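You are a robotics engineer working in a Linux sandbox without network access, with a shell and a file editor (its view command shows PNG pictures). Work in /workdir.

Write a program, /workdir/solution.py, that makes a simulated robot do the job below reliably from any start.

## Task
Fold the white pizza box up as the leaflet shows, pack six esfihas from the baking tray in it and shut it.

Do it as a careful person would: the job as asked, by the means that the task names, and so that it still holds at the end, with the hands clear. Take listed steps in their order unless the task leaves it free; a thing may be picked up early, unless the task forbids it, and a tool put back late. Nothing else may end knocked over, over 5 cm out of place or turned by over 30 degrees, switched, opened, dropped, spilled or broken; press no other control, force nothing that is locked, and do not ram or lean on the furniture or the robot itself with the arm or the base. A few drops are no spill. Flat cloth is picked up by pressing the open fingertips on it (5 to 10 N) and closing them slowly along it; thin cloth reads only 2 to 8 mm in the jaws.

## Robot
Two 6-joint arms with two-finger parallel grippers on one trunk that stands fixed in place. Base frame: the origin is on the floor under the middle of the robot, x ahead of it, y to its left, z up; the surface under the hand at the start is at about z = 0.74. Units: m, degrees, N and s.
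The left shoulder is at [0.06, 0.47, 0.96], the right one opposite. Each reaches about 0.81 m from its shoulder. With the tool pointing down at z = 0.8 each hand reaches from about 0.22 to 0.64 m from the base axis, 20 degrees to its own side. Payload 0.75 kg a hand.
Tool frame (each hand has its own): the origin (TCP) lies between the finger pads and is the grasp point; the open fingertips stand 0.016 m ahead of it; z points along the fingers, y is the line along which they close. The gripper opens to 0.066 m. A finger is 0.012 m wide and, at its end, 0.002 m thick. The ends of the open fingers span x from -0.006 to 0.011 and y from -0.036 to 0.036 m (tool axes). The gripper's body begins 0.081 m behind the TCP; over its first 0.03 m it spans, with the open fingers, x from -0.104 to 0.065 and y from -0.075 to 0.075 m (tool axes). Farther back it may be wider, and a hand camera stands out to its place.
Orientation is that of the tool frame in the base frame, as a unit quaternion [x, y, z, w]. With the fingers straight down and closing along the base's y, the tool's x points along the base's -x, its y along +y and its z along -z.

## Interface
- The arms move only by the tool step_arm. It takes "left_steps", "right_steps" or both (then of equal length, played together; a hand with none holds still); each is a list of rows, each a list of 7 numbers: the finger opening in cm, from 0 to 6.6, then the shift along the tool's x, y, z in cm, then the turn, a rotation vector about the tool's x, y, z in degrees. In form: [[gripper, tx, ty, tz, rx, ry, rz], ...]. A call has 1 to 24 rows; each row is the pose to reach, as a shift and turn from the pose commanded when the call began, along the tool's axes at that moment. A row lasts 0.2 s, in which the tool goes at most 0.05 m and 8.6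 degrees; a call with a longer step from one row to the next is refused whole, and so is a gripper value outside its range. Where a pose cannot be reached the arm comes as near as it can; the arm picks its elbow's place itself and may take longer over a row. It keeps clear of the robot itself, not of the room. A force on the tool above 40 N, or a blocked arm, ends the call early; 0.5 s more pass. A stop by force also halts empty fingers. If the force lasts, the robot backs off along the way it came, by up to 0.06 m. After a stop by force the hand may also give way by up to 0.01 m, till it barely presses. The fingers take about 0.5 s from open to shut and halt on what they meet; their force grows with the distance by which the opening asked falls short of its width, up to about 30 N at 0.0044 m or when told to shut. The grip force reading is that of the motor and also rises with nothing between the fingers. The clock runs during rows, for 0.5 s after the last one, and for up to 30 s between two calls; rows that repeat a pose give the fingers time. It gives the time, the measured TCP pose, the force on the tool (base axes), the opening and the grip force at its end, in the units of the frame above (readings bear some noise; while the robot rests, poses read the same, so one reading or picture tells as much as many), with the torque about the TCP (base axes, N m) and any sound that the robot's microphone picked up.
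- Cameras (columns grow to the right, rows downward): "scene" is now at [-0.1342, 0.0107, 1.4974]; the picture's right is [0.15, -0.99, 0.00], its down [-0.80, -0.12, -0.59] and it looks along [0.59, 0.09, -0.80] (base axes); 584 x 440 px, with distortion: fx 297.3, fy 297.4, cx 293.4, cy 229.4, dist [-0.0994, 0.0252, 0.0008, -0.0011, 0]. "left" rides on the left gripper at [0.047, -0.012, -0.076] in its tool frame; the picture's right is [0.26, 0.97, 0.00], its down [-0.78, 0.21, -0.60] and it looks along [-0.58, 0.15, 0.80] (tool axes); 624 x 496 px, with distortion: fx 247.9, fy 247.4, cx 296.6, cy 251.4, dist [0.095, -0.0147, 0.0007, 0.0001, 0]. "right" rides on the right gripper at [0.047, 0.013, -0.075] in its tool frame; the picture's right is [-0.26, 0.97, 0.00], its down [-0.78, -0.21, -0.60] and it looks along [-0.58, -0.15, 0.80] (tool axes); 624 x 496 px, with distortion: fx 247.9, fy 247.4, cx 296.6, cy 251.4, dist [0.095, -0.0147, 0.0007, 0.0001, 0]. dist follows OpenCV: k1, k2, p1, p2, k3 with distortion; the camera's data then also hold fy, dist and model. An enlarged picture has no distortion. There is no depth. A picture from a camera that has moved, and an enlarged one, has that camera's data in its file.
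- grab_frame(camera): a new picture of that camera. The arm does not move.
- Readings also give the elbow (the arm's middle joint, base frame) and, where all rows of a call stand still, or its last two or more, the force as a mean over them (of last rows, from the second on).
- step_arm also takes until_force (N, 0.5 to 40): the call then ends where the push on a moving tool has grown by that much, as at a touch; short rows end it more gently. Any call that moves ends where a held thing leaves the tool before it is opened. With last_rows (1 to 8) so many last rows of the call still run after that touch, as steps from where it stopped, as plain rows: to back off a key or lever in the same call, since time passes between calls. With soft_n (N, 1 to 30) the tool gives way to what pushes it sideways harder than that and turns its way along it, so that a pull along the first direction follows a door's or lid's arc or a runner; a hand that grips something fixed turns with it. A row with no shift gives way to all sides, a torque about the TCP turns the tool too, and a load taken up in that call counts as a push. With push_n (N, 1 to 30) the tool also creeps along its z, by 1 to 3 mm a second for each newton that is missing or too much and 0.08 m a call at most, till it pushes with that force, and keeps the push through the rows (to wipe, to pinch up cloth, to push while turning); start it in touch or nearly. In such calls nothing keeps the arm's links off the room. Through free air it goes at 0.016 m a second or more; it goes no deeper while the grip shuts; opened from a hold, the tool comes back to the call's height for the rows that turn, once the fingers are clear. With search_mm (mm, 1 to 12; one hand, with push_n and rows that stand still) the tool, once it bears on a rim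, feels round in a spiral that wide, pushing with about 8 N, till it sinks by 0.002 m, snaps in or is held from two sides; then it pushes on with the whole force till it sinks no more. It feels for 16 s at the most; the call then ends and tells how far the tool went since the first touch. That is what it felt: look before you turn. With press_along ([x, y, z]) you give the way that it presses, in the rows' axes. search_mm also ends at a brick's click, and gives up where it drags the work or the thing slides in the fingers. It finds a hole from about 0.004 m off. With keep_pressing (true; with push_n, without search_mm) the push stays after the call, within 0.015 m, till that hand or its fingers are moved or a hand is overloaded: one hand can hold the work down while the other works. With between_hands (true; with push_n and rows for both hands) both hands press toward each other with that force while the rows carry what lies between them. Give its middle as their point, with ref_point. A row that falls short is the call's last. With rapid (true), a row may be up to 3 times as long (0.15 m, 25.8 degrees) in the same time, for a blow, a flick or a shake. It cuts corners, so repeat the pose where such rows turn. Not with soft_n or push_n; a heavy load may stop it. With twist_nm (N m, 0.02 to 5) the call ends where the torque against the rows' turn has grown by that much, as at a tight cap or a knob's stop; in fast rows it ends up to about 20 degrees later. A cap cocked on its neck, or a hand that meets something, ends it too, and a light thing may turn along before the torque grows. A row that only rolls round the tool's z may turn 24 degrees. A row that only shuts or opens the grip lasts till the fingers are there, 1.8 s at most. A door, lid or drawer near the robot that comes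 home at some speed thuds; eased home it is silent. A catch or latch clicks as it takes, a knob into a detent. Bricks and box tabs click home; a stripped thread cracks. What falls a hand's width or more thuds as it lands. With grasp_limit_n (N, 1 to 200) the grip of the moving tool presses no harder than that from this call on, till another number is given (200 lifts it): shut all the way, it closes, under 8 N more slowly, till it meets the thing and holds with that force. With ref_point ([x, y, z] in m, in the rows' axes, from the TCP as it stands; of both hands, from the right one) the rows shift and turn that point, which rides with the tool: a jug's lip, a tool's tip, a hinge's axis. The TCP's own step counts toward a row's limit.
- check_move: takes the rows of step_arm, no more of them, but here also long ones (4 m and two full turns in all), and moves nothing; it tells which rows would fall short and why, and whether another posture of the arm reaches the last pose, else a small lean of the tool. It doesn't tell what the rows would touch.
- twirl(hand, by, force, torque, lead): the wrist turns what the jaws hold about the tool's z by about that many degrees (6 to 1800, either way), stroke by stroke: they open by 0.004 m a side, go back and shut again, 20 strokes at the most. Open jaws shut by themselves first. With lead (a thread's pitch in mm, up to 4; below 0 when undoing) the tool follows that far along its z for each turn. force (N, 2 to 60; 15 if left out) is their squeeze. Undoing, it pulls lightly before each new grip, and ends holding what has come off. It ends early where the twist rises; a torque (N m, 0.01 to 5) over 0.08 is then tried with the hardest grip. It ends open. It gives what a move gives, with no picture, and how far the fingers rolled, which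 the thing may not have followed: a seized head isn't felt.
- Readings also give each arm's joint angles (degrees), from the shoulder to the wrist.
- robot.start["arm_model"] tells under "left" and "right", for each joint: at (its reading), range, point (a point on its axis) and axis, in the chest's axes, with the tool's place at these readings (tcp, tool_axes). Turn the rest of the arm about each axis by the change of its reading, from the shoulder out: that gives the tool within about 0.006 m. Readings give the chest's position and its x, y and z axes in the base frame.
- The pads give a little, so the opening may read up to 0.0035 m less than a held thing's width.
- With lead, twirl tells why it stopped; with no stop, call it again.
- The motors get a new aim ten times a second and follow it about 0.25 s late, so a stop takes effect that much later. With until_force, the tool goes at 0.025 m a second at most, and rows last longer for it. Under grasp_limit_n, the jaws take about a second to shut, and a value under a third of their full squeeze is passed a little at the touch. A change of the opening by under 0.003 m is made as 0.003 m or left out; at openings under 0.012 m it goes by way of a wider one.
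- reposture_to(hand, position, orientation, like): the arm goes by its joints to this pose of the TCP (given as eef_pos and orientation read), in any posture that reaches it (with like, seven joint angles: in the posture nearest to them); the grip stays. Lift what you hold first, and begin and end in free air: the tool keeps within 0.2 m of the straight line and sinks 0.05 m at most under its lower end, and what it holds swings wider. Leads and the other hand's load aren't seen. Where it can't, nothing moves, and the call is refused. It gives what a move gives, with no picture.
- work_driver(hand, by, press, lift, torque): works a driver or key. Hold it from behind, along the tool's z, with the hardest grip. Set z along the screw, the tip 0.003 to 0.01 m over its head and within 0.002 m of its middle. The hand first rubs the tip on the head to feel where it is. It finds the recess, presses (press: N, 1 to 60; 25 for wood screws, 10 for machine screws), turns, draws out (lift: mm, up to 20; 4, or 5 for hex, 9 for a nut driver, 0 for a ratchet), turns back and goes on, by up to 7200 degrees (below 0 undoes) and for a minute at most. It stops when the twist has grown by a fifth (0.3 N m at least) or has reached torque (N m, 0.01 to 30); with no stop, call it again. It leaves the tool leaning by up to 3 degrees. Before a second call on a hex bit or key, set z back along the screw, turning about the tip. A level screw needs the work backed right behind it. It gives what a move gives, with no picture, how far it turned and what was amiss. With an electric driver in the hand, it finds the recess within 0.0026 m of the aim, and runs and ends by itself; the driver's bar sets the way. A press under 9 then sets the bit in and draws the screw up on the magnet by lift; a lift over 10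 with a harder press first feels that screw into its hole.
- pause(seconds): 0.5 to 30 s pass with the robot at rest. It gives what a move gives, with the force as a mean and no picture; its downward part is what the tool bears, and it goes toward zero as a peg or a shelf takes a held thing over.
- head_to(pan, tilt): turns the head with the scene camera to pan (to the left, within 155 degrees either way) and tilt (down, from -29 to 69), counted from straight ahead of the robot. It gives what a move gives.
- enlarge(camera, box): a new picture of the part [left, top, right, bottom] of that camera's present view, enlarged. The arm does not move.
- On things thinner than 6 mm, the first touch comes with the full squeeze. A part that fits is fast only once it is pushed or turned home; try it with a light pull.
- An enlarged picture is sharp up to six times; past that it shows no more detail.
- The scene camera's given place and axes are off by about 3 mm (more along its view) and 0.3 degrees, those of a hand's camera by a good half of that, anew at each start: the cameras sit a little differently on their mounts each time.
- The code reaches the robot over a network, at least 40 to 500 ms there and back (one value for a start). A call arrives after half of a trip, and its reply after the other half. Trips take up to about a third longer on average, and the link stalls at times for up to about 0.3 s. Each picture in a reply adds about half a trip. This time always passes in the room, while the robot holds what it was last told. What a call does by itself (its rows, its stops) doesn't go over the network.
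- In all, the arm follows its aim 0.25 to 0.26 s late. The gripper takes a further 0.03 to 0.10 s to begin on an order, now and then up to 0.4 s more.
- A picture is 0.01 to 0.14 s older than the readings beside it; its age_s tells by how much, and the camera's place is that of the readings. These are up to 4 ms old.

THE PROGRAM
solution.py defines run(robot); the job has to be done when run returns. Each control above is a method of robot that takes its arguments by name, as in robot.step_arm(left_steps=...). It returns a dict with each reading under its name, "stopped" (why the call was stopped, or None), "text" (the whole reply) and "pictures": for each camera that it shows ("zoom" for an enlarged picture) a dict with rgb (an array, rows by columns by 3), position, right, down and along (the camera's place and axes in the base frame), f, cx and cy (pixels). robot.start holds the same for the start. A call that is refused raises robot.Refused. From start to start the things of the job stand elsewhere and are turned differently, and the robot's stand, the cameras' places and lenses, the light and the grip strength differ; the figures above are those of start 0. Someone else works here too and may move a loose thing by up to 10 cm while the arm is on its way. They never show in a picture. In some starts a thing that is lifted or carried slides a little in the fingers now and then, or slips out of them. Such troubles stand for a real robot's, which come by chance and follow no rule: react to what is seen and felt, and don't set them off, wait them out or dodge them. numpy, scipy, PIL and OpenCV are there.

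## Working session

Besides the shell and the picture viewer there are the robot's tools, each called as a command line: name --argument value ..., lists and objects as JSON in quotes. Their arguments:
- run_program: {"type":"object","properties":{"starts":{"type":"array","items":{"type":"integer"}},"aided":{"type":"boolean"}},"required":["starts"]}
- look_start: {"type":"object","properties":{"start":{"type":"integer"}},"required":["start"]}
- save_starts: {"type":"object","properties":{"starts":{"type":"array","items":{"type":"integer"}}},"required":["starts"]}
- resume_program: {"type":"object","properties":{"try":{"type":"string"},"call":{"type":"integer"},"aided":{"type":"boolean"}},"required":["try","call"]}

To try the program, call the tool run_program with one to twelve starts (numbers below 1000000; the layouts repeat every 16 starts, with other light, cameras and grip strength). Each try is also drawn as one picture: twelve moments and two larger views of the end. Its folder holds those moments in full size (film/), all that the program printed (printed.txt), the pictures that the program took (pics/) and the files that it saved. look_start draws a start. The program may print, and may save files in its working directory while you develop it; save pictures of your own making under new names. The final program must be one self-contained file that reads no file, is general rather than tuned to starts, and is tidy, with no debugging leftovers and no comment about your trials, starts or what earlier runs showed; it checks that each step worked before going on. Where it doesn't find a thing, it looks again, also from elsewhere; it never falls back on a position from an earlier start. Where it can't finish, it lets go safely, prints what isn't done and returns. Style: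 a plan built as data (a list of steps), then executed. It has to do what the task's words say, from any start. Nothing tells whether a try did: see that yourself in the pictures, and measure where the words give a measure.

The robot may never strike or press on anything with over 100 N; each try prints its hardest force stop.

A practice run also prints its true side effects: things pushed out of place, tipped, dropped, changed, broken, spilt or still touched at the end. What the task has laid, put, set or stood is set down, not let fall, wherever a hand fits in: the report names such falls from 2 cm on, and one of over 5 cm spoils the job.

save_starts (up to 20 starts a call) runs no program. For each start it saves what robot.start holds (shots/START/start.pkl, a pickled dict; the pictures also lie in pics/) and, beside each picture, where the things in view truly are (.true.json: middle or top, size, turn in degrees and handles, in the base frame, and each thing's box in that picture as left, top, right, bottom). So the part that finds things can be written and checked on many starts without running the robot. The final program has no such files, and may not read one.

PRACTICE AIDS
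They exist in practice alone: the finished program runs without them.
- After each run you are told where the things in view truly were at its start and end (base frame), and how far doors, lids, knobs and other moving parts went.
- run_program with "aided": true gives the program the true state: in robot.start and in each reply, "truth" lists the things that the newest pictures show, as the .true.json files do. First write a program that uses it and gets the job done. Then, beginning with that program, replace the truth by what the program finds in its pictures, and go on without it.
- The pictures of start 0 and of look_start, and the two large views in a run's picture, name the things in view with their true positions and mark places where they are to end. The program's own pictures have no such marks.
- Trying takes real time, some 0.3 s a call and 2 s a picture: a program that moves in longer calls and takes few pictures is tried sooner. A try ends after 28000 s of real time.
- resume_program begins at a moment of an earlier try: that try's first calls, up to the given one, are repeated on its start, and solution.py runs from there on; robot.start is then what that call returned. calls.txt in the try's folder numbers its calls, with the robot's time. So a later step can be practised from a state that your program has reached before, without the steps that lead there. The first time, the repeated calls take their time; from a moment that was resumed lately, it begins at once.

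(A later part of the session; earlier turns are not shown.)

run_program --starts '[0,1,3,7,10,12]' --aided true

```text
start 0: the program ran to its end; ended at 1330 s after 663 calls; force stops 6, the hardest at 43 N; side effects: none; picture: runs/094_start0/film.png
truly, at the start (base frame, m): white pizza box middle [0.394, 0.101, 0.741], turned 17.0 degrees; esfiha middle [0.389, -0.18, 0.753], turned -81.0 degrees; white pizza box inside top [0.394, 0.102, 0.743], turned 17.0 degrees; esfiha middle [0.47, -0.167, 0.753], turned 19.0 degrees; esfiha middle [0.401, -0.261, 0.753], turned -31.0 degrees; esfiha middle [0.563, -0.236, 0.753], turned 169.0 degrees; esfiha middle [0.551, -0.155, 0.753], turned 119.0 degrees; esfiha middle [0.482, -0.248, 0.753], turned 69.0 degrees; white pizza box left side middle [0.276, 0.065, 0.741], turned to 0.0 degrees (shut 90.0, open 0.0); white pizza box front wall middle [0.431, -0.022, 0.741], turned to -0.0 degrees (shut 90.0, open 0.0); white pizza box left front ear middle [0.314, -0.059, 0.741], turned to 0.0 degrees (shut 90.0, open 0.0); baking tray middle [0.476, -0.208, 0.744], turned -81.0 degrees; white pizza box wall top middle [0.438, -0.046, 0.741], turned to 0.0 degrees (shut 90.0, open 0.0); white pizza box inner wall middle [0.445, -0.069, 0.741], turned to 0.0 degrees (shut 90.0, open 0.0); white pizza box back wall middle [0.357, 0.224, 0.741], turned to -0.0 degrees (shut 90.0, open 0.0); white pizza box right side middle [0.512, 0.136, 0.741], turned to 0.0 degrees (shut 90.0, open 0.0)
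truly, at the end (base frame, m): white pizza box middle [0.361, 0.491, 0.741], turned 3.0 degrees; esfiha middle [0.389, -0.18, 0.753], turned -81.0 degrees; esfiha middle [0.47, -0.167, 0.753], turned 19.0 degrees; esfiha middle [0.401, -0.261, 0.753], turned -31.0 degrees; esfiha middle [0.563, -0.236, 0.753], turned 169.0 degrees; esfiha middle [0.551, -0.155, 0.753], turned 119.0 degrees; esfiha middle [0.482, -0.248, 0.753], turned 69.0 degrees; white pizza box right side middle [0.468, 0.496, 0.762], turned to 75.5 degrees (shut 90.0, open 0.0); white pizza box left side middle [0.254, 0.485, 0.762], turned to 74.7 degrees (shut 90.0, open 0.0); white pizza box inner wall middle [0.367, 0.357, 0.78], turned to 82.1 degrees (shut 90.0, open 0.0); white pizza box right front ear middle [0.448, 0.384, 0.769], turned to 74.5 degrees (shut 90.0, open 0.0); white pizza box left front ear middle [0.285, 0.377, 0.769], turned to 76.6 degrees (shut 90.0, open 0.0); white pizza box front wall middle [0.367, 0.365, 0.751], turned to 25.2 degrees (shut 90.0, open 0.0)
truly, parts that move: white pizza box left side turns from 90 (shut) to 0 (open) degrees: 0 at the start, -0.1 to 146.5 on the way, 74.7 at the end; white pizza box front wall turns from 90 (shut) to 0 (open) degrees: -0 at the start, -0 to 95.3 on the way, 25.2 at the end; white pizza box left front ear turns from 90 (shut) to 0 (open) degrees: 0 at the start, -20.6 to 147.1 on the way, 76.6 at the end; white pizza box wall top turns from 90 (shut) to 0 (open) degrees: 0 at the start, -0.1 to 57.2 on the way, 30.1 at the end; white pizza box inner wall turns from 90 (shut) to 0 (open) degrees: 0 at the start, 0 to 136.5 on the way, 82.1 at the end; white pizza box back wall turns from 90 (shut) to 0 (open) degrees: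 -0 at the start, -0.1 to 5.8 on the way, 0 at the end; white pizza box right side turns from 90 (shut) to 0 (open) degrees: 0 at the start, -0.1 to 139.2 on the way, 75.5 at the end; white pizza box left back ear turns from 90 (shut) to 0 (open) degrees: 0 at the start, -21.2 to 154.9 on the way, 81 at the end
done calls 661 real 1201 ns=75 fw=25 nfe=77 wt=30 iw=82 fs=76 nbe=81 fbe=86 ffe=74

start 1: the program ran to its end; ended at 1911 s after 1140 calls; force stops 2, the hardest at 50 N; side effects: none; picture: runs/094_start1/film.png
truly, at the start (base frame, m): white pizza box middle [0.351, 0.308, 0.741], turned -6.0 degrees; esfiha middle [0.427, -0.12, 0.753], turned 131.0 degrees; white pizza box inside top [0.351, 0.31, 0.743], turned -6.0 degrees; esfiha middle [0.467, -0.049, 0.753], turned 81.0 degrees; esfiha middle [0.324, 0.031, 0.753], turned -119.0 degrees; esfiha middle [0.356, -0.08, 0.753], turned 31.0 degrees; esfiha middle [0.284, -0.04, 0.753], turned -69.0 degrees; esfiha middle [0.396, -0.009, 0.753], turned -19.0 degrees; white pizza box right side middle [0.474, 0.296, 0.741], turned to 0.0 degrees (shut 90.0, open 0.0); white pizza box right front ear middle [0.46, 0.166, 0.741], turned to 0.0 degrees (shut 90.0, open 0.0); white pizza box front wall middle [0.338, 0.181, 0.741], turned to -0.0 degrees (shut 90.0, open 0.0); white pizza box wall top middle [0.336, 0.156, 0.741], turned to 0.0 degrees (shut 90.0, open 0.0); white pizza box right back ear middle [0.486, 0.423, 0.741], turned to 0.0 degrees (shut 90.0, open 0.0); leaflet middle [0.682, 0.249, 0.873], turned -84.0 degrees; white pizza box inner wall middle [0.333, 0.132, 0.741], turned to 0.0 degrees (shut 90.0, open 0.0); white pizza box back wall middle [0.364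, 0.436, 0.741], turned to -0.0 degrees (shut 90.0, open 0.0)
truly, at the end (base frame, m): white pizza box middle [0.335, 0.226, 0.741], turned -10.0 degrees; esfiha middle [0.379, 0.284, 0.752], turned -151.0 degrees; white pizza box inside top [0.336, 0.227, 0.743], turned -10.0 degrees; esfiha middle [0.305, 0.295, 0.752], turned -55.0 degrees; esfiha middle [0.38, 0.22, 0.752], turned -103.0 degrees; esfiha middle [0.33, 0.035, 0.753], turned 97.0 degrees; esfiha middle [0.359, -0.086, 0.753], turned 31.0 degrees; esfiha middle [0.427, -0.123, 0.753], turned 131.0 degrees; white pizza box lid flap middle [0.399, 0.579, 0.786], turned to 55.2 degrees (shut 90.0, open 0.0); white pizza box left lid wing middle [0.284, 0.49, 0.776], turned to 91.3 degrees (shut 90.0, open 0.0); white pizza box lid middle [0.379, 0.472, 0.759], turned to -2.5 degrees (shut 90.0, open 0.0); white pizza box right lid wing middle [0.475, 0.456, 0.776], turned to 89.9 degrees (shut 90.0, open 0.0); white pizza box left back ear middle [0.278, 0.344, 0.762], turned to 82.0 degrees (shut 90.0, open 0.0); white pizza box back wall middle [0.358, 0.352, 0.745], turned to 8.8 degrees (shut 90.0, open 0.0); white pizza box right back ear middle [0.429, 0.316, 0.762], turned to 84.5 degrees (shut 90.0, open 0.0)
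truly, parts that move: white pizza box right side turns from 90 (shut) to 0 (open) degrees: 0 at the start, -0.1 to 143.7 on the way, 91.4 at the end; white pizza box right front ear turns from 90 (shut) to 0 (open) degrees: 0 at the start, -16.6 to 139.6 on the way, 89.6 at the end; white pizza box front wall turns from 90 (shut) to 0 (open) degrees: -0 at the start, -3 to 96.9 on the way, 89.3 at the end; white pizza box wall top turns from 90 (shut) to 0 (open) degrees: 0 at the start, -0.2 to 98 on the way, 91.4 at the end; white pizza box right back ear turns from 90 (shut) to 0 (open) degrees: 0 at the start, -15.9 to 153.6 on the way, 84.5 at the end; white pizza box inner wall turns from 90 (shut) to 0 (open) degrees: 0 at the start, -0.4 to 109.5 on the way, 87.6 at the end; white pizza box back wall turns from 90 (shut) to 0 (open) degrees: -0 at the start, -0.2 to 44.2 on the way, 8.8 at the end; white pizza box lid turns from 90 (shut) to 0 (open) degrees: 0 at the start, -2.6 to 0.1 on the way, -2.5 at the end
done calls 1138 real 1719 fs=91 ffe=90 fw=89 wt=91 fbe=84 iw=88 bw=9 nW=91 f=55 fW=90 nbe=82 ns=91 nfe=90

start 3: the program ran to its end; ended at 114 s after 61 calls; force stops 0; side effects: none; picture: runs/094_start3/film.png
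truly, at the start (base frame, m): white pizza box middle [0.367, 0.194, 0.741], turned 2.0 degrees; esfiha middle [0.345, -0.242, 0.753], turned -33.0 degrees; white pizza box inside top [0.367, 0.195, 0.743], turned 2.0 degrees; esfiha middle [0.335, -0.16, 0.753], turned -83.0 degrees; esfiha middle [0.426, -0.232, 0.753], turned 67.0 degrees; esfiha middle [0.498, -0.141, 0.753], turned 117.0 degrees; esfiha middle [0.508, -0.222, 0.753], turned 167.0 degrees; esfiha middle [0.416, -0.151, 0.753], turned 17.0 degrees; white pizza box front wall middle [0.371, 0.065, 0.741], turned to -0.0 degrees (shut 90.0, open 0.0); white pizza box wall top middle [0.372, 0.041, 0.741], turned to 0.0 degrees (shut 90.0, open 0.0); baking tray middle [0.421, -0.191, 0.744], turned -83.0 degrees; white pizza box inner wall middle [0.373, 0.016, 0.741], turned to 0.0 degrees (shut 90.0, open 0.0); white pizza box left front ear middle [0.248, 0.059, 0.741], turned to 0.0 degrees (shut 90.0, open 0.0); white pizza box right front ear middle [0.494, 0.067, 0.741], turned to 0.0 degrees (shut 90.0, open 0.0); white pizza box left side middle [0.244, 0.189, 0.741], turned to 0.0 degrees (shut 90.0, open 0.0); white pizza box right side middle [0.49, 0.198, 0.741], turned to 0.0 degrees (shut 90.0, open 0.0)
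truly, at the end (base frame, m): white pizza box middle [0.367, 0.193, 0.742], turned 2.0 degrees; white pizza box inside top [0.367, 0.195, 0.743], turned 2.0 degrees; white pizza box lid flap middle [0.355, 0.563, 0.741], turned to -0.0 degrees (shut 90.0, open 0.0); white pizza box lid middle [0.359, 0.445, 0.741], turned to 0.0 degrees (shut 90.0, open 0.0); white pizza box right lid wing middle [0.472, 0.451, 0.741], turned to 0.0 degrees (shut 90.0, open 0.0); white pizza box left lid wing middle [0.245, 0.444, 0.741], turned to 0.0 degrees (shut 90.0, open 0.0); white pizza box back wall middle [0.363, 0.322, 0.741], turned to -0.0 degrees (shut 90.0, open 0.0)
truly, parts that move: white pizza box front wall turns from 90 (shut) to 0 (open) degrees: -0 at the start, -0 to -0 on the way, 0 at the end; white pizza box wall top turns from 90 (shut) to 0 (open) degrees: 0 at the start, 0 to 0 on the way, -0 at the end; white pizza box inner wall turns from 90 (shut) to 0 (open) degrees: 0 at the start, 0 to 0 on the way, -0 at the end; white pizza box left front ear turns from 90 (shut) to 0 (open) degrees: 0 at the start, 0 to 0 on the way, 0 at the end; white pizza box right front ear turns from 90 (shut) to 0 (open) degrees: 0 at the start, 0 to 0 on the way, 0 at the end; white pizza box left side turns from 90 (shut) to 0 (open) degrees: 0 at the start, 0 to 0 on the way, 0 at the end; white pizza box right side turns from 90 (shut) to 0 (open) degrees: 0 at the start, 0 to 0 on the way, 0 at the end; white pizza box lid flap turns from 90 (shut) to 0 (open) degrees: 0 at the start, 0 to 0 on the way, -0 at the end
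done calls 59 real 86

start 7: the program ran to its end; ended at 1260 s after 689 calls; force stops 2, the hardest at 47 N; side effects: none; picture: runs/094_start7/film.png
truly, at the start (base frame, m): white pizza box middle [0.38, 0.38, 0.741], turned -2.0 degrees; esfiha middle [0.404, -0.109, 0.753], turned 115.0 degrees; white pizza box inside top [0.38, 0.382, 0.743], turned -2.0 degrees; esfiha middle [0.452, -0.042, 0.753], turned -145.0 degrees; esfiha middle [0.29, -0.128, 0.753], turned -35.0 degrees; esfiha middle [0.385, 0.005, 0.753], turned 165.0 degrees; esfiha middle [0.337, -0.062, 0.753], turned 65.0 degrees; esfiha middle [0.357, -0.176, 0.753], turned 15.0 degrees; white pizza box right side middle [0.503, 0.375, 0.741], turned to 0.0 degrees (shut 90.0, open 0.0); white pizza box front wall middle [0.374, 0.252, 0.741], turned to -0.0 degrees (shut 90.0, open 0.0); baking tray middle [0.371, -0.085, 0.744], turned -35.0 degrees; white pizza box right front ear middle [0.497, 0.245, 0.741], turned to 0.0 degrees (shut 90.0, open 0.0); white pizza box wall top middle [0.373, 0.227, 0.741], turned to 0.0 degrees (shut 90.0, open 0.0); white pizza box inner wall middle [0.372, 0.203, 0.741], turned to 0.0 degrees (shut 90.0, open 0.0); white pizza box back wall middle [0.385, 0.508, 0.741], turned to -0.0 degrees (shut 90.0, open 0.0); white pizza box left side middle [0.256, 0.385, 0.741], turned to 0.0 degrees (shut 90.0, open 0.0)
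truly, at the end (base frame, m): white pizza box middle [0.393, 0.755, 0.742], turned 0.0 degrees; esfiha middle [0.404, -0.109, 0.753], turned 115.0 degrees; esfiha middle [0.452, -0.042, 0.753], turned -145.0 degrees; esfiha middle [0.29, -0.128, 0.753], turned -35.0 degrees; esfiha middle [0.385, 0.005, 0.753], turned 165.0 degrees; esfiha middle [0.337, -0.062, 0.753], turned 65.0 degrees; esfiha middle [0.357, -0.176, 0.753], turned 15.0 degrees; white pizza box inner wall middle [0.394, 0.604, 0.776], turned to 70.1 degrees (shut 90.0, open 0.0); white pizza box left front ear middle [0.315, 0.645, 0.767], turned to 75.6 degrees (shut 90.0, open 0.0); white pizza box wall top middle [0.394, 0.604, 0.753], turned to 15.5 degrees (shut 90.0, open 0.0); white pizza box right front ear middle [0.473, 0.645, 0.767], turned to 73.6 degrees (shut 90.0, open 0.0); white pizza box front wall middle [0.394, 0.627, 0.746], turned to 13.3 degrees (shut 90.0, open 0.0); white pizza box right side middle [0.498, 0.756, 0.763], turned to 79.6 degrees (shut 90.0, open 0.0)
truly, parts that move: white pizza box right side turns from 90 (shut) to 0 (open) degrees: 0 at the start, -0.5 to 143.9 on the way, 79.6 at the end; white pizza box front wall turns from 90 (shut) to 0 (open) degrees: -0 at the start, -0.1 to 95.2 on the way, 13.3 at the end; white pizza box right front ear turns from 90 (shut) to 0 (open) degrees: 0 at the start, -16.6 to 142.2 on the way, 73.6 at the end; white pizza box wall top turns from 90 (shut) to 0 (open) degrees: 0 at the start, 0 to 46.3 on the way, 15.5 at the end; white pizza box inner wall turns from 90 (shut) to 0 (open) degrees: 0 at the start, 0 to 124.3 on the way, 70.1 at the end; white pizza box back wall turns from 90 (shut) to 0 (open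) degrees: -0 at the start, -0.2 to 2.1 on the way, -0 at the end; white pizza box left side turns from 90 (shut) to 0 (open) degrees: 0 at the start, -0.1 to 146.3 on the way, 81.6 at the end; white pizza box right back ear turns from 90 (shut) to 0 (open) degrees: 0 at the start, -15.9 to 152.6 on the way, 83.1 at the end
done calls 684 real 1191 fs=80 fw=13 ffe=74 wt=16 iw=70 ns=82 fbe=83 nbe=85 nfe=76

start 10: the program ran to its end; ended at 1197 s after 671 calls; force stops 0; side effects: none; picture: runs/094_start10/film.png
truly, at the start (base frame, m): white pizza box middle [0.441, 0.245, 0.741], turned 13.0 degrees; esfiha middle [0.54, -0.136, 0.753], turned -135.0 degrees; white pizza box inside top [0.441, 0.246, 0.743], turned 13.0 degrees; esfiha middle [0.431, -0.175, 0.753], turned 75.0 degrees; esfiha middle [0.47, -0.284, 0.753], turned 25.0 degrees; esfiha middle [0.396, -0.249, 0.753], turned -25.0 degrees; esfiha middle [0.505, -0.21, 0.753], turned 125.0 degrees; esfiha middle [0.466, -0.101, 0.753], turned 175.0 degrees; white pizza box left front ear middle [0.352, 0.089, 0.741], turned to 0.0 degrees (shut 90.0, open 0.0); white pizza box left side middle [0.321, 0.216, 0.741], turned to 0.0 degrees (shut 90.0, open 0.0); baking tray middle [0.468, -0.192, 0.744], turned -25.0 degrees; white pizza box front wall middle [0.471, 0.12, 0.741], turned to -0.0 degrees (shut 90.0, open 0.0); white pizza box wall top middle [0.477, 0.096, 0.741], turned to 0.0 degrees (shut 90.0, open 0.0); white pizza box inner wall middle [0.482, 0.072, 0.741], turned to 0.0 degrees (shut 90.0, open 0.0); white pizza box left back ear middle [0.292, 0.34, 0.741], turned to 0.0 degrees (shut 90.0, open 0.0); white pizza box right front ear middle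 [0.591, 0.146, 0.741], turned to 0.0 degrees (shut 90.0, open 0.0)
truly, at the end (base frame, m): white pizza box middle [0.369, 0.566, 0.742], turned -1.0 degrees; esfiha middle [0.54, -0.136, 0.753], turned -135.0 degrees; white pizza box inside top [0.369, 0.567, 0.743], turned -1.0 degrees; esfiha middle [0.431, -0.175, 0.753], turned 75.0 degrees; esfiha middle [0.47, -0.284, 0.753], turned 25.0 degrees; esfiha middle [0.505, -0.21, 0.753], turned 125.0 degrees; esfiha middle [0.466, -0.101, 0.753], turned 175.0 degrees; white pizza box inner wall middle [0.366, 0.413, 0.776], turned to 70.1 degrees (shut 90.0, open 0.0); white pizza box left side middle [0.264, 0.567, 0.763], turned to 79.7 degrees (shut 90.0, open 0.0); white pizza box left front ear middle [0.288, 0.457, 0.767], turned to 75.6 degrees (shut 90.0, open 0.0); white pizza box right side middle [0.474, 0.564, 0.763], turned to 80.2 degrees (shut 90.0, open 0.0); white pizza box right front ear middle [0.447, 0.453, 0.767], turned to 73.2 degrees (shut 90.0, open 0.0); white pizza box right back ear middle [0.452, 0.67, 0.767], turned to 83.9 degrees (shut 90.0, open 0.0); white pizza box front wall middle [0.367, 0.438, 0.747], turned to 14.9 degrees (shut 90.0, open 0.0); white pizza box wall top middle [0.367, 0.414, 0.754], turned to 9.1 degrees (shut 90.0, open 0.0); white pizza box back wall middle [0.371, 0.694, 0.742], turned to 0.0 degrees (shut 90.0, open 0.0)
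truly, parts that move: white pizza box left front ear turns from 90 (shut) to 0 (open) degrees: 0 at the start, -23.5 to 147.2 on the way, 75.6 at the end; white pizza box left side turns from 90 (shut) to 0 (open) degrees: 0 at the start, -0.1 to 147.3 on the way, 79.7 at the end; white pizza box front wall turns from 90 (shut) to 0 (open) degrees: -0 at the start, -4.8 to 95.6 on the way, 14.9 at the end; white pizza box wall top turns from 90 (shut) to 0 (open) degrees: 0 at the start, 0 to 34.5 on the way, 9.1 at the end; white pizza box inner wall turns from 90 (shut) to 0 (open) degrees: 0 at the start, 0 to 127.3 on the way, 70.1 at the end; white pizza box left back ear turns from 90 (shut) to 0 (open) degrees: 0 at the start, -22.8 to 155.5 on the way, 83.9 at the end; white pizza box right front ear turns from 90 (shut) to 0 (open) degrees: 0 at the start, -16.7 to 140.8 on the way, 73.2 at the end; white pizza box lid flap turns from 90 (shut) to 0 (open) degrees: 0 at the start, 0 to 0 on the way, 0 at the end
done calls 668 real 1097 nfe=76 ns=80 fw=15 wt=9 iw=70 nbe=84 ffe=73 fbe=84 fs=80

start 12: the program ran to its end; ended at 1782 s after 1082 calls; force stops 1, the hardest at 40 N; side effects: none; picture: runs/094_start12/film.png
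truly, at the start (base frame, m): white pizza box middle [0.394, 0.186, 0.741], turned 6.0 degrees; esfiha middle [0.449, -0.221, 0.753], turned -120.0 degrees; white pizza box inside top [0.394, 0.188, 0.743], turned 6.0 degrees; esfiha middle [0.502, -0.158, 0.753], turned 140.0 degrees; esfiha middle [0.396, -0.283, 0.753], turned -20.0 degrees; esfiha middle [0.334, -0.23, 0.753], turned 30.0 degrees; esfiha middle [0.387, -0.168, 0.753], turned -70.0 degrees; esfiha middle [0.44, -0.105, 0.753], turned -170.0 degrees; white pizza box front wall middle [0.407, 0.059, 0.741], turned to -0.0 degrees (shut 90.0, open 0.0); white pizza box left front ear middle [0.285, 0.044, 0.741], turned to 0.0 degrees (shut 90.0, open 0.0); white pizza box wall top middle [0.409, 0.034, 0.741], turned to 0.0 degrees (shut 90.0, open 0.0); white pizza box inner wall middle [0.412, 0.01, 0.741], turned to 0.0 degrees (shut 90.0, open 0.0); white pizza box left side middle [0.271, 0.174, 0.741], turned to 0.0 degrees (shut 90.0, open 0.0); baking tray middle [0.418, -0.194, 0.744], turned 140.0 degrees; white pizza box right front ear middle [0.529, 0.069, 0.741], turned to 0.0 degrees (shut 90.0, open 0.0); white pizza box right side middle [0.516, 0.199, 0.741], turned to 0.0 degrees (shut 90.0, open 0.0)
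truly, at the end (base frame, m): white pizza box middle [0.345, 0.077, 0.741], turned -10.0 degrees; esfiha middle [0.386, 0.133, 0.752], turned -139.0 degrees; white pizza box inside top [0.345, 0.078, 0.743], turned -10.0 degrees; esfiha middle [0.527, -0.154, 0.753], turned 137.0 degrees; esfiha middle [0.388, -0.172, 0.753], turned -70.0 degrees; white pizza box lid flap middle [0.409, 0.43, 0.787], turned to 55.9 degrees (shut 90.0, open 0.0); white pizza box left lid wing middle [0.295, 0.341, 0.777], turned to 90.5 degrees (shut 90.0, open 0.0); white pizza box lid middle [0.39, 0.323, 0.76], turned to -2.5 degrees (shut 90.0, open 0.0); white pizza box right lid wing middle [0.486, 0.306, 0.777], turned to 90.0 degrees (shut 90.0, open 0.0)
truly, parts that move: white pizza box front wall turns from 90 (shut) to 0 (open) degrees: -0 at the start, -0 to 98.6 on the way, 89.3 at the end; white pizza box left front ear turns from 90 (shut) to 0 (open) degrees: 0 at the start, -18.3 to 148.1 on the way, 89.6 at the end; white pizza box wall top turns from 90 (shut) to 0 (open) degrees: 0 at the start, 0 to 97.9 on the way, 91 at the end; white pizza box inner wall turns from 90 (shut) to 0 (open) degrees: 0 at the start, 0 to 109.4 on the way, 88.1 at the end; white pizza box left side turns from 90 (shut) to 0 (open) degrees: 0 at the start, -0.1 to 145.5 on the way, 90.6 at the end; white pizza box right front ear turns from 90 (shut) to 0 (open) degrees: 0 at the start, -11.8 to 142.4 on the way, 89.5 at the end; white pizza box right side turns from 90 (shut) to 0 (open) degrees: 0 at the start, -0.1 to 142.2 on the way, 89.2 at the end; white pizza box back wall turns from 90 (shut) to 0 (open) degrees: -0 at the start, -0.3 to 44.4 on the way, 9.2 at the end
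done calls 1079 real 1625 fw=89 nfe=90 wt=91 iw=88 ns=91 ffe=90 fs=89 bw=9 f=56 fW=90 nW=90 fbe=83 nbe=86
```

```bash
cd /workdir; grep -v "^   " runs/094_start3/log.txt | cut -c1-150; for s in 0 7 10 1 12; do echo "== $s"; grep -E "^STEP|MOVE|again" runs/094_start$s/log.txt | awk '/^STEP/{printf "%s:%s ", $2, $(NF-2)} /MOVE/{printf "M "} /again/{printf "[%s] ", substr($0,8,28)}'; echo; done
```

```text
STEP start call 0 real 0
MEASURED left [ 0.  -0.   0.1 -0.7 -0.   1.8  1.8 -8.2  1.2 -1.8 -0.2  3.  -0.1  0.1 -0. ] box [369.6 187.6   2.2] [367. 194.   2.]
 LOOK 40 pic 10 t 78 place 370 186 2 d 0.1 -0.3 0.0  
STEP lever_side far side call 40 real 48
 MOVE
again: the box cannot be moved
 LOOK 42 pic 11 t 81 place 370 186 2 d 0.2 -0.6 0.0  
STEP lever_side far side call 42 real 52
 MOVE
again: the box cannot be moved
 LOOK 44 pic 12 t 85 place 369 186 2 d -0.1 -0.4 0.0  
STEP lever_side far side call 44 real 56
 MOVE
again: the box cannot be moved
 LOOK 46 pic 13 t 88 place 369 186 2 d -0.1 -0.6 0.0  
STEP lever_side far side call 46 real 60
 MOVE
again: the box cannot be moved
 LOOK 48 pic 14 t 91 place 370 186 2 d 0.1 -0.6 0.0  
STEP lever_side far side call 48 real 65
 MOVE
again: the box cannot be moved
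 LOOK 50 pic 15 t 95 place 370 186 2 d -0.0 -0.6 0.0  BAD ns 4/0
STEP lever_side far side call 50 real 69
 MOVE
again: the box cannot be moved
 LOOK 52 pic 16 t 98 place 370 186 2 d 0.0 -0.6 0.0  BAD ns 4/0
STEP lever_side far side call 52 real 72
 MOVE
again: the box cannot be moved
 LOOK 54 pic 17 t 102 place 370 186 2 d -0.0 -0.5 0.0  BAD ns 4/0
STEP lever_side far side call 54 real 77
 MOVE
again: the box cannot be moved
 LOOK 56 pic 18 t 105 place 370 186 2 d 0.2 -0.5 0.1  BAD ns 5/0
STEP lever_side far side call 56 real 80
 MOVE
again: the box cannot be moved
 LOOK 58 pic 19 t 108 place 370 186 2 d 0.2 -0.6 0.0  BAD ns 5/0
not done: fold the sides up; fold the four ears in; fold the front wall up and roll it over the ears; raise the back wall and the lid; fold the wings 
== 0
start:0 lever_side:40 lever_side:61 pry_side:80 bite_side:103 draw_over:119 lever_side:136 M lever_side:148 draw_over:166 lever_side:182 pry_side:201 bite_side:223 draw_over:239 [stopped in row 10 (left hand] draw_over:258 [stopped in row 10 (left hand] draw_over:274 M draw_over:286 roll_ear:305 roll_ear:321 roll_ear:337 M roll_ear:349 roll_ear:365 roll_ear:381 rock:396 M rock:408 raise_strip:424 M raise_strip:436 raise_strip:458 raise_wall:474 fold_strip:498 fold_strip:535 [the box has moved] fold_strip:544 fold_strip:570 [the box has moved] fold_strip:579 [stopped in row 1 (left hand)] fold_strip:606 [stopped in row 4 (left hand)] fold_strip:622 [stopped in row 4 (left hand)] fold_strip:638 [stopped in row 4 (left hand)] 
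== 7
start:0 lever_side:42 lever_side:61 M lever_side:80 M lever_side:92 lever_side:111 pry_side:130 bite_side:152 M bite_side:164 draw_over:180 M [the box has moved] draw_over:189 M draw_over:201 lever_side:216 M lever_side:228 [stopped in row 2 (left hand)] lever_side:248 pry_side:267 [stopped in row 3 (left hand)] bite_side:287 M bite_side:299 draw_over:317 roll_ear:335 roll_ear:351 M roll_ear:363 roll_ear:379 roll_ear:395 M roll_ear:407 roll_ear:423 roll_ear:438 rock:454 raise_strip:470 M raise_strip:482 raise_wall:501 fold_strip:520 fold_strip:548 [the box has moved] fold_strip:558 fold_strip:587 [the box has moved] fold_strip:596 fold_strip:625 fold_strip:654 
== 10
start:0 lever_side:40 lever_side:61 lever_side:80 pry_side:99 bite_side:121 draw_over:140 draw_over:159 lever_side:177 lever_side:198 lever_side:218 pry_side:237 draw_over:256 pry_side:273 bite_side:294 draw_over:310 roll_ear:325 roll_ear:341 roll_ear:357 roll_ear:372 M roll_ear:384 roll_ear:400 roll_ear:416 rock:431 M rock:443 raise_strip:459 M raise_strip:471 raise_wall:489 fold_strip:507 fold_strip:536 fold_strip:566 [the box has moved] fold_strip:575 fold_strip:605 [the box has moved] fold_strip:614 M fold_strip:626 fold_strip:655 M 
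== 1
start:0 lever_side:38 lever_side:56 lever_side:78 lever_side:98 pry_side:120 bite_side:141 draw_over:166 lever_side:181 M lever_side:193 lever_side:211 pry_side:230 [stopped in row 3 (left hand)] bite_side:251 M bite_side:263 draw_over:279 [stopped in row 3 (left hand)] roll_ear:297 roll_ear:313 roll_ear:329 roll_ear:345 M roll_ear:358 roll_ear:374 rock:389 M rock:401 raise_strip:417 raise_wall:436 fold_strip:453 press_strip:482 rock:497 bend_tab:513 M bend_tab:525 [the box has moved] bend_tab:534 draw_over:557 M draw_over:569 bend_tab:585 M bend_tab:597 draw_over:615 bend_tab:632 M bend_tab:644 measure_right:663 M measure_right:679 pack_esfiha:702 pack_esfiha:730 pack_esfiha:755 [the esfiha is not in the fin] pack_esfiha:775 [the box has moved] pack_esfiha:805 [the box has moved] pack_esfiha:833 [the box has moved] pack_esfiha:860 pack_esfiha:884 [the box has moved] pack_esfiha:911 [the box has moved] pack_esfiha:937 [the box has moved] pack_esfiha:965 [the box has moved] pack_esfiha:996 [the box has moved] pack_esfiha:1025 [the box has moved] pack_esfiha:1055 [the box has moved] pack_esfiha:1085 pack_esfiha:1111 [the box has moved] 
== 12
start:0 lever_side:36 lever_side:57 M lever_side:69 pry_side:88 bite_side:108 draw_over:127 lever_side:142 M [stopped in row 1 (left hand)] lever_side:154 [the box has moved] lever_side:162 lever_side:180 pry_side:199 bite_side:220 draw_over:236 roll_ear:251 roll_ear:267 roll_ear:283 M roll_ear:295 roll_ear:311 roll_ear:327 roll_ear:342 rock:357 raise_strip:373 M raise_strip:385 raise_strip:402 raise_strip:421 raise_wall:438 fold_strip:457 press_strip:493 rock:507 bend_tab:523 M bend_tab:535 [the box has moved] bend_tab:544 draw_over:569 M draw_over:581 bend_tab:598 M bend_tab:610 draw_over:627 bend_tab:642 M bend_tab:654 measure_right:673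 M measure_right:689 pack_esfiha:715 [the esfiha is not in the fin] pack_esfiha:735 [the box has moved] pack_esfiha:760 [the box has moved] pack_esfiha:785 pack_esfiha:812 pack_esfiha:841 [the box has moved] pack_esfiha:872 [the box has moved] pack_esfiha:903 [the box has moved] pack_esfiha:932 [the box has moved] pack_esfiha:963 [the box has moved] pack_esfiha:992 [the box has moved] pack_esfiha:1022 [the box has moved] pack_esfiha:1052 [the box has moved] 
```

```bash
cd /workdir; for s in 0 7 10; do echo "== $s"; sed -n '/STEP raise_wall/,$p' runs/094_start$s/log.txt | cut -c1-140 | grep -E -v "^   [0-9]+ (settle|reposture|swing|slide_in|fingers)| confirm" | head -27; done
```

```text
== 0
STEP raise_wall call 474 real 766
 LOOK 481 pic 86 t 928 place 366 417 1 d 2.6 1.3 0.4  BAD wt -2/3
 hover fw 0 -106 -1 +1 483 pic 86 t 932 place 366 417 1 d 2.6 1.3 0.4  BAD wt -2/3
   488 raise_wall l @ 3 -126 19 e -1 -1 -1 F 5 -7 -5 g 2.0 25N fw=42 box 363 415 0  
   489 raise_wall l @ 1 -104 27 e -3 1 -1 F 5 -3 -0 g 3.0 27N ns=77 fw=95 nfe=120 fs=75 ffe=114 box 364 422 -1  
   490 raise_wall l @ 3 -119 25 e -2 1 -2 F -5 4 2 g 2.0 25N fw=62 nfe=81 ffe=80 box 361 417 0  
   491 raise_wall l @ 3 -119 26 e -1 0 -0 F -4 4 2 g 15.8 0N fw=51 nfe=77 ffe=75 box 361 417 1  
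   492 raise_wall l @ 3 -157 92 e -0 1 -0 F -0 1 -4 g 15.8 0N fw=47 wt=3 box 361 417 1  
 LOOK 498 pic 88 t 958 place 364 418 1 d 2.1 1.1 -0.2 fw=47 BAD wt -1/3
STEP fold_strip call 498 real 805
 LOOK 505 pic 90 t 969 place 363 419 1 d 1.6 1.8 -0.3  BAD wt -1/3
 hover fw 0 -106 -1 +1 507 pic 90 t 972 place 363 419 1 d 1.6 1.8 -0.3  BAD wt -1/3
   508 roll_strip l @ -0 -150 53 e -1 -0 0 F 1 -2 2 g 18.2 0N  box 361 417 1  
   509 roll_strip l @ -1 -149 52 e -1 1 -1 F -5 5 2 g 2.0 30N  box 362 417 1  
   510 roll_strip l @ -1 -98 66 e -2 1 -1 F 1 0 6 g 2.0 30N fw=91 nfe=93 wt=12 iw=12 ffe=93 box 363 422 0  
   511 roll_strip l @ 0 -85 56 e -0 -1 1 F -5 -0 19 g 2.0 30N nfe=98 wt=29 iw=38 fs=76 ffe=99 box 363 421 0  
   512 roll_strip l @ 0 -73 43 e -0 -3 6 F -8 3 21 g 33.3 4N ns=79 nfe=93 wt=27 iw=69 fs=79 ffe=94 box 363 421 0  
   513 roll_strip l @ 1 -73 54 e 0 -3 3 F -8 3 20 g 30.4 0N ns=80 iw=82 fs=81 box 363 421 0  
   514 roll_strip l @ 1 -83 45 e 1 5 -1 F -5 6 17 g 0.0 0N iw=87 box 363 425 0  
   515 roll_strip l @ 1 -85 43 e -1 3 -3 F 4 0 7 g 1.7 0N fw=88 nfe=89 wt=28 iw=90 ffe=89 box 362 425 0  
   516 roll_strip l @ 2 -97 53 e -2 3 -4 F 1 1 -0 g 50.2 0N ns=82 fw=85 wt=26 iw=88 box 361 416 -1  
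   517 roll_strip l @ 2 -97 33 e -4 3 -3 F -5 4 5 g 50.5 1N  box 360 415 -1  
   518 clamp_strip l @ -0 -95 34 e -3 2 1 F -2 1 3 g 32.3 1N ns=84 fw=87 iw=98 fs=83 box 361 420 0  ['stopped in row 5 (left hand): the held
   519 clamp_strip l @ 0 -95 31 e -3 1 -1 F -1 0 3 g 26.1 5N fw=90 nfe=90 iw=111 ffe=90 box 361 419 0  ['stopped in row 4 (left hand): the h
   520 clamp_strip l @ -0 -95 31 e -3 0 -1 F 4 -3 -0 g 25.7 4N  box 361 419 0  
   521 clamp_strip l @ 2 -98 11 e -2 -2 -1 F 2 -2 4 g 28.1 3N ns=86 wt=34 iw=119 fs=86 box 360 418 0  
   522 clamp_strip l @ 2 -101 10 e 1 2 1 F -5 3 5 g 18.8 24N wt=40 iw=125 box 361 418 1 1 
== 7
STEP raise_wall call 501 real 755
 hover fw 0 -106 -1 +1 504 pic 90 t 882 place 379 442 0 d 0.3 1.1 0.6  BAD iw 7/3
   510 raise_wall l @ -1 -126 19 e 1 -1 -1 F 5 -5 -2 g 2.2 26N fw=41 box 379 440 1  
   511 raise_wall l @ 0 -103 28 e -2 1 -1 F 4 -3 -0 g 3.0 26N fs=74 fw=95 ffe=111 ns=76 nfe=118 box 379 446 -1  
   512 raise_wall l @ 2 -119 25 e -2 -0 -1 F -6 5 3 g 1.9 26N fw=62 ffe=79 nfe=81 box 376 441 -0  
   513 raise_wall l @ 1 -120 26 e -1 -1 -1 F -4 4 1 g 15.9 0N fw=50 ffe=74 nfe=76 box 377 442 -0  
   514 raise_wall l @ 3 -158 93 e -1 1 0 F -1 2 -5 g 15.9 0N fw=47 box 376 442 -0  
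 LOOK 520 pic 92 t 908 place 376 442 1 d -0.7 0.3 0.7 fw=46 BAD wt 0/4
STEP fold_strip call 520 real 784
 hover fw 0 -106 -1 +1 523 pic 93 t 914 place 377 443 1 d 0.9 1.0 0.8  BAD wt 0/4
   524 roll_strip l @ 3 -151 53 e -0 -0 1 F 2 -2 3 g 17.8 0N  box 376 442 -0  
   525 roll_strip l @ 3 -151 53 e -1 0 1 F -6 4 2 g 1.9 26N  box 376 443 -0  
   526 roll_strip l @ 0 -96 68 e -0 1 0 F 2 -0 6 g 1.9 26N fw=90 ffe=92 wt=14 iw=12 nfe=92 box 378 445 -0  
   527 roll_strip l @ 2 -82 56 e 1 2 1 F -6 -0 17 g 1.9 26N fs=76 fw=92 ffe=103 wt=36 iw=32 ns=78 nfe=99 box 378 445 -0  
   528 roll_strip l @ 1 -70 41 e 2 0 4 F -1 2 14 g 32.9 3N fs=80 fw=90 ffe=94 wt=31 iw=71 ns=80 nfe=93 box 379 445 -0  
   529 roll_strip l @ 1 -72 52 e 2 -2 1 F -4 2 17 g 30.3 0N fs=82 iw=83 ns=81 box 379 445 -0  
   530 roll_strip l @ 2 -88 46 e 1 5 0 F -4 7 15 g 0.7 0N fw=89 ffe=91 wt=33 iw=87 nfe=91 box 377 455 -0  
   531 roll_strip l @ 3 -87 45 e 0 4 -2 F 0 2 10 g 3.0 1N fw=86 ffe=89 nfe=89 box 377 453 -1  
   532 roll_strip l @ 3 -96 52 e -2 3 -5 F -2 2 -3 g 50.0 0N wt=30 iw=85 box 375 439 -1  
   533 roll_strip l @ 3 -98 33 e -3 1 -4 F -5 5 5 g 50.3 1N  box 374 438 -1  
   534 clamp_strip l @ 3 -94 34 e -1 1 1 F 0 0 2 g 32.2 0N iw=92 box 375 442 -0  ['stopped in row 5 (left hand): the held thing left the too
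   535 clamp_strip l @ 2 -93 32 e -1 2 -0 F -1 2 0 g 32.6 4N fw=88 iw=96 box 375 442 -0  ['stopped in row 1 (left hand): the held thing left
   536 clamp_strip l @ 2 -94 33 e -2 0 0 F 5 -2 3 g 28.5 7N fs=83 fw=89 ffe=90 iw=105 ns=83 nfe=90 box 375 442 -0  
   537 clamp_strip l @ 4 -95 20 e 1 -0 8 F -1 -1 3 g 28.1 6N fs=85 wt=38 iw=112 ns=85 box 375 441 -0  ['stopped in row 6 (left hand): the he
   538 clamp_strip l @ 4 -96 11 e 0 -2 -0 F 4 -3 9 g 28.5 6N wt=36 iw=115 box 375 441 -0  
   539 clamp_strip l @ 4 -101 11 e 2 2 1 F -5 2 4 g 17.8 23N fs=87 wt=42 iw=124 ns=87 box 375 442 1 1 
   542 clamp_strip l @ 2 -114 13 e -1 -1 1 F -5 3 1 g 65.9 0N fs=80 fw=50 ffe=79 wt=18 iw=71 ns=83 nfe=81 box 375 455 -0  
== 10
STEP raise_wall call 489 real 715
 hover fw 0 -106 -1 +1 492 pic 86 t 849 place 368 420 0 d 0.4 0.9 -0.4  BAD wt -2/3
   496 raise_wall l @ -1 -127 19 e -0 -1 -1 F 4 -6 -4 g 2.0 23N fw=41 box 369 418 1  
   497 raise_wall l @ -3 -106 27 e -3 2 -2 F 5 -2 -1 g 3.1 26N nfe=118 ns=75 fw=96 ffe=120 fs=76 box 370 427 -0  
   498 raise_wall l @ -2 -119 25 e -1 -1 -1 F -4 4 3 g 2.0 23N nfe=80 fw=62 ffe=81 box 369 418 1  
   499 raise_wall l @ -1 -120 26 e 0 -1 -0 F -3 4 2 g 16.1 0N nfe=76 fw=51 ffe=76 box 369 420 1  
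   500 raise_wall l @ -2 -160 94 e -0 -1 1 F -0 1 -4 g 16.1 0N fw=47 ffe=74 box 369 420 1  
 LOOK 507 pic 88 t 874 place 368 420 0 d -0.6 -0.1 -0.4 fw=46 BAD wt -1/3
STEP fold_strip call 507 real 741
 hover fw 0 -106 -1 +1 510 pic 89 t 880 place 369 420 0 d -0.1 0.1 -0.5  BAD wt -1/3
   511 roll_strip l @ -2 -152 53 e -1 1 1 F 0 -1 2 g 18.0 0N  box 369 420 1  
   512 roll_strip l @ -3 -152 52 e -1 1 0 F -3 4 2 g 1.8 33N  box 369 421 1  
   513 roll_strip l @ -2 -98 67 e -2 2 -1 F 0 -0 7 g 2.0 34N nfe=93 fw=91 wt=12 iw=12 ffe=92 box 370 425 -0  
   514 roll_strip l @ -1 -86 56 e -0 -0 2 F -5 1 19 g 1.8 33N nfe=98 ns=76 wt=27 iw=42 ffe=97 box 370 424 -0  
   515 roll_strip l @ -2 -75 43 e -0 -2 6 F -2 2 20 g 33.2 4N nfe=92 ns=78 fw=90 wt=24 iw=74 ffe=92 fs=78 box 371 425 -0  
   516 roll_strip l @ -1 -78 56 e 1 -5 4 F -8 3 25 g 30.6 0N nfe=90 ns=80 iw=87 ffe=90 fs=80 box 371 425 -0  
   517 roll_strip l @ -1 -83 46 e 1 4 0 F -4 6 16 g 0.0 0N nfe=92 iw=89 ffe=92 box 371 426 -0  
   518 roll_strip l @ -1 -82 44 e -1 4 -3 F 2 0 6 g 1.1 0N nfe=89 fw=88 iw=92 ffe=89 box 370 425 -0  
   519 roll_strip l @ -1 -95 52 e -2 3 -4 F -1 2 -2 g 50.6 0N fw=86 wt=23 box 369 415 -0  
   520 roll_strip l @ -0 -96 33 e -4 2 -4 F -4 4 5 g 50.8 1N iw=90 box 368 414 -1  
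   521 clamp_strip l @ -0 -96 35 e -3 1 2 F 0 -0 1 g 31.5 1N ns=82 fw=88 iw=100 fs=82 box 367 422 -0  ['stopped in row 5 (left hand): the he
   522 clamp_strip l @ -0 -95 33 e -3 2 0 F 2 -2 4 g 27.9 10N nfe=91 fw=90 wt=24 iw=110 ffe=91 box 367 422 -0  
   523 clamp_strip l @ 0 -97 29 e -3 1 18 F -0 -1 3 g 23.8 20N ns=84 wt=30 iw=115 fs=84 box 367 422 -0  ['stopped in row 5 (left hand): the 
   524 clamp_strip l @ 2 -98 20 e 1 -2 8 F -4 -1 28 g 28.2 12N wt=34 iw=119 box 368 419 -0  
   525 clamp_strip l @ 1 -99 9 e -6 2 -3 F 2 -1 1 g 27.5 2N ns=86 wt=28 iw=122 fs=86 box 363 424 -0  ['stopped in row 2 (left hand): the hel
   526 clamp_strip l @ 1 -98 8 e -6 2 -4 F 3 -2 7 g 25.5 27N wt=22 iw=127 box 363 424 -0  
   527 clamp_strip l @ 0 -99 10 e -0 2 3 F -5 5 7 g 25.5 28N  box 368 417 1 1 
```

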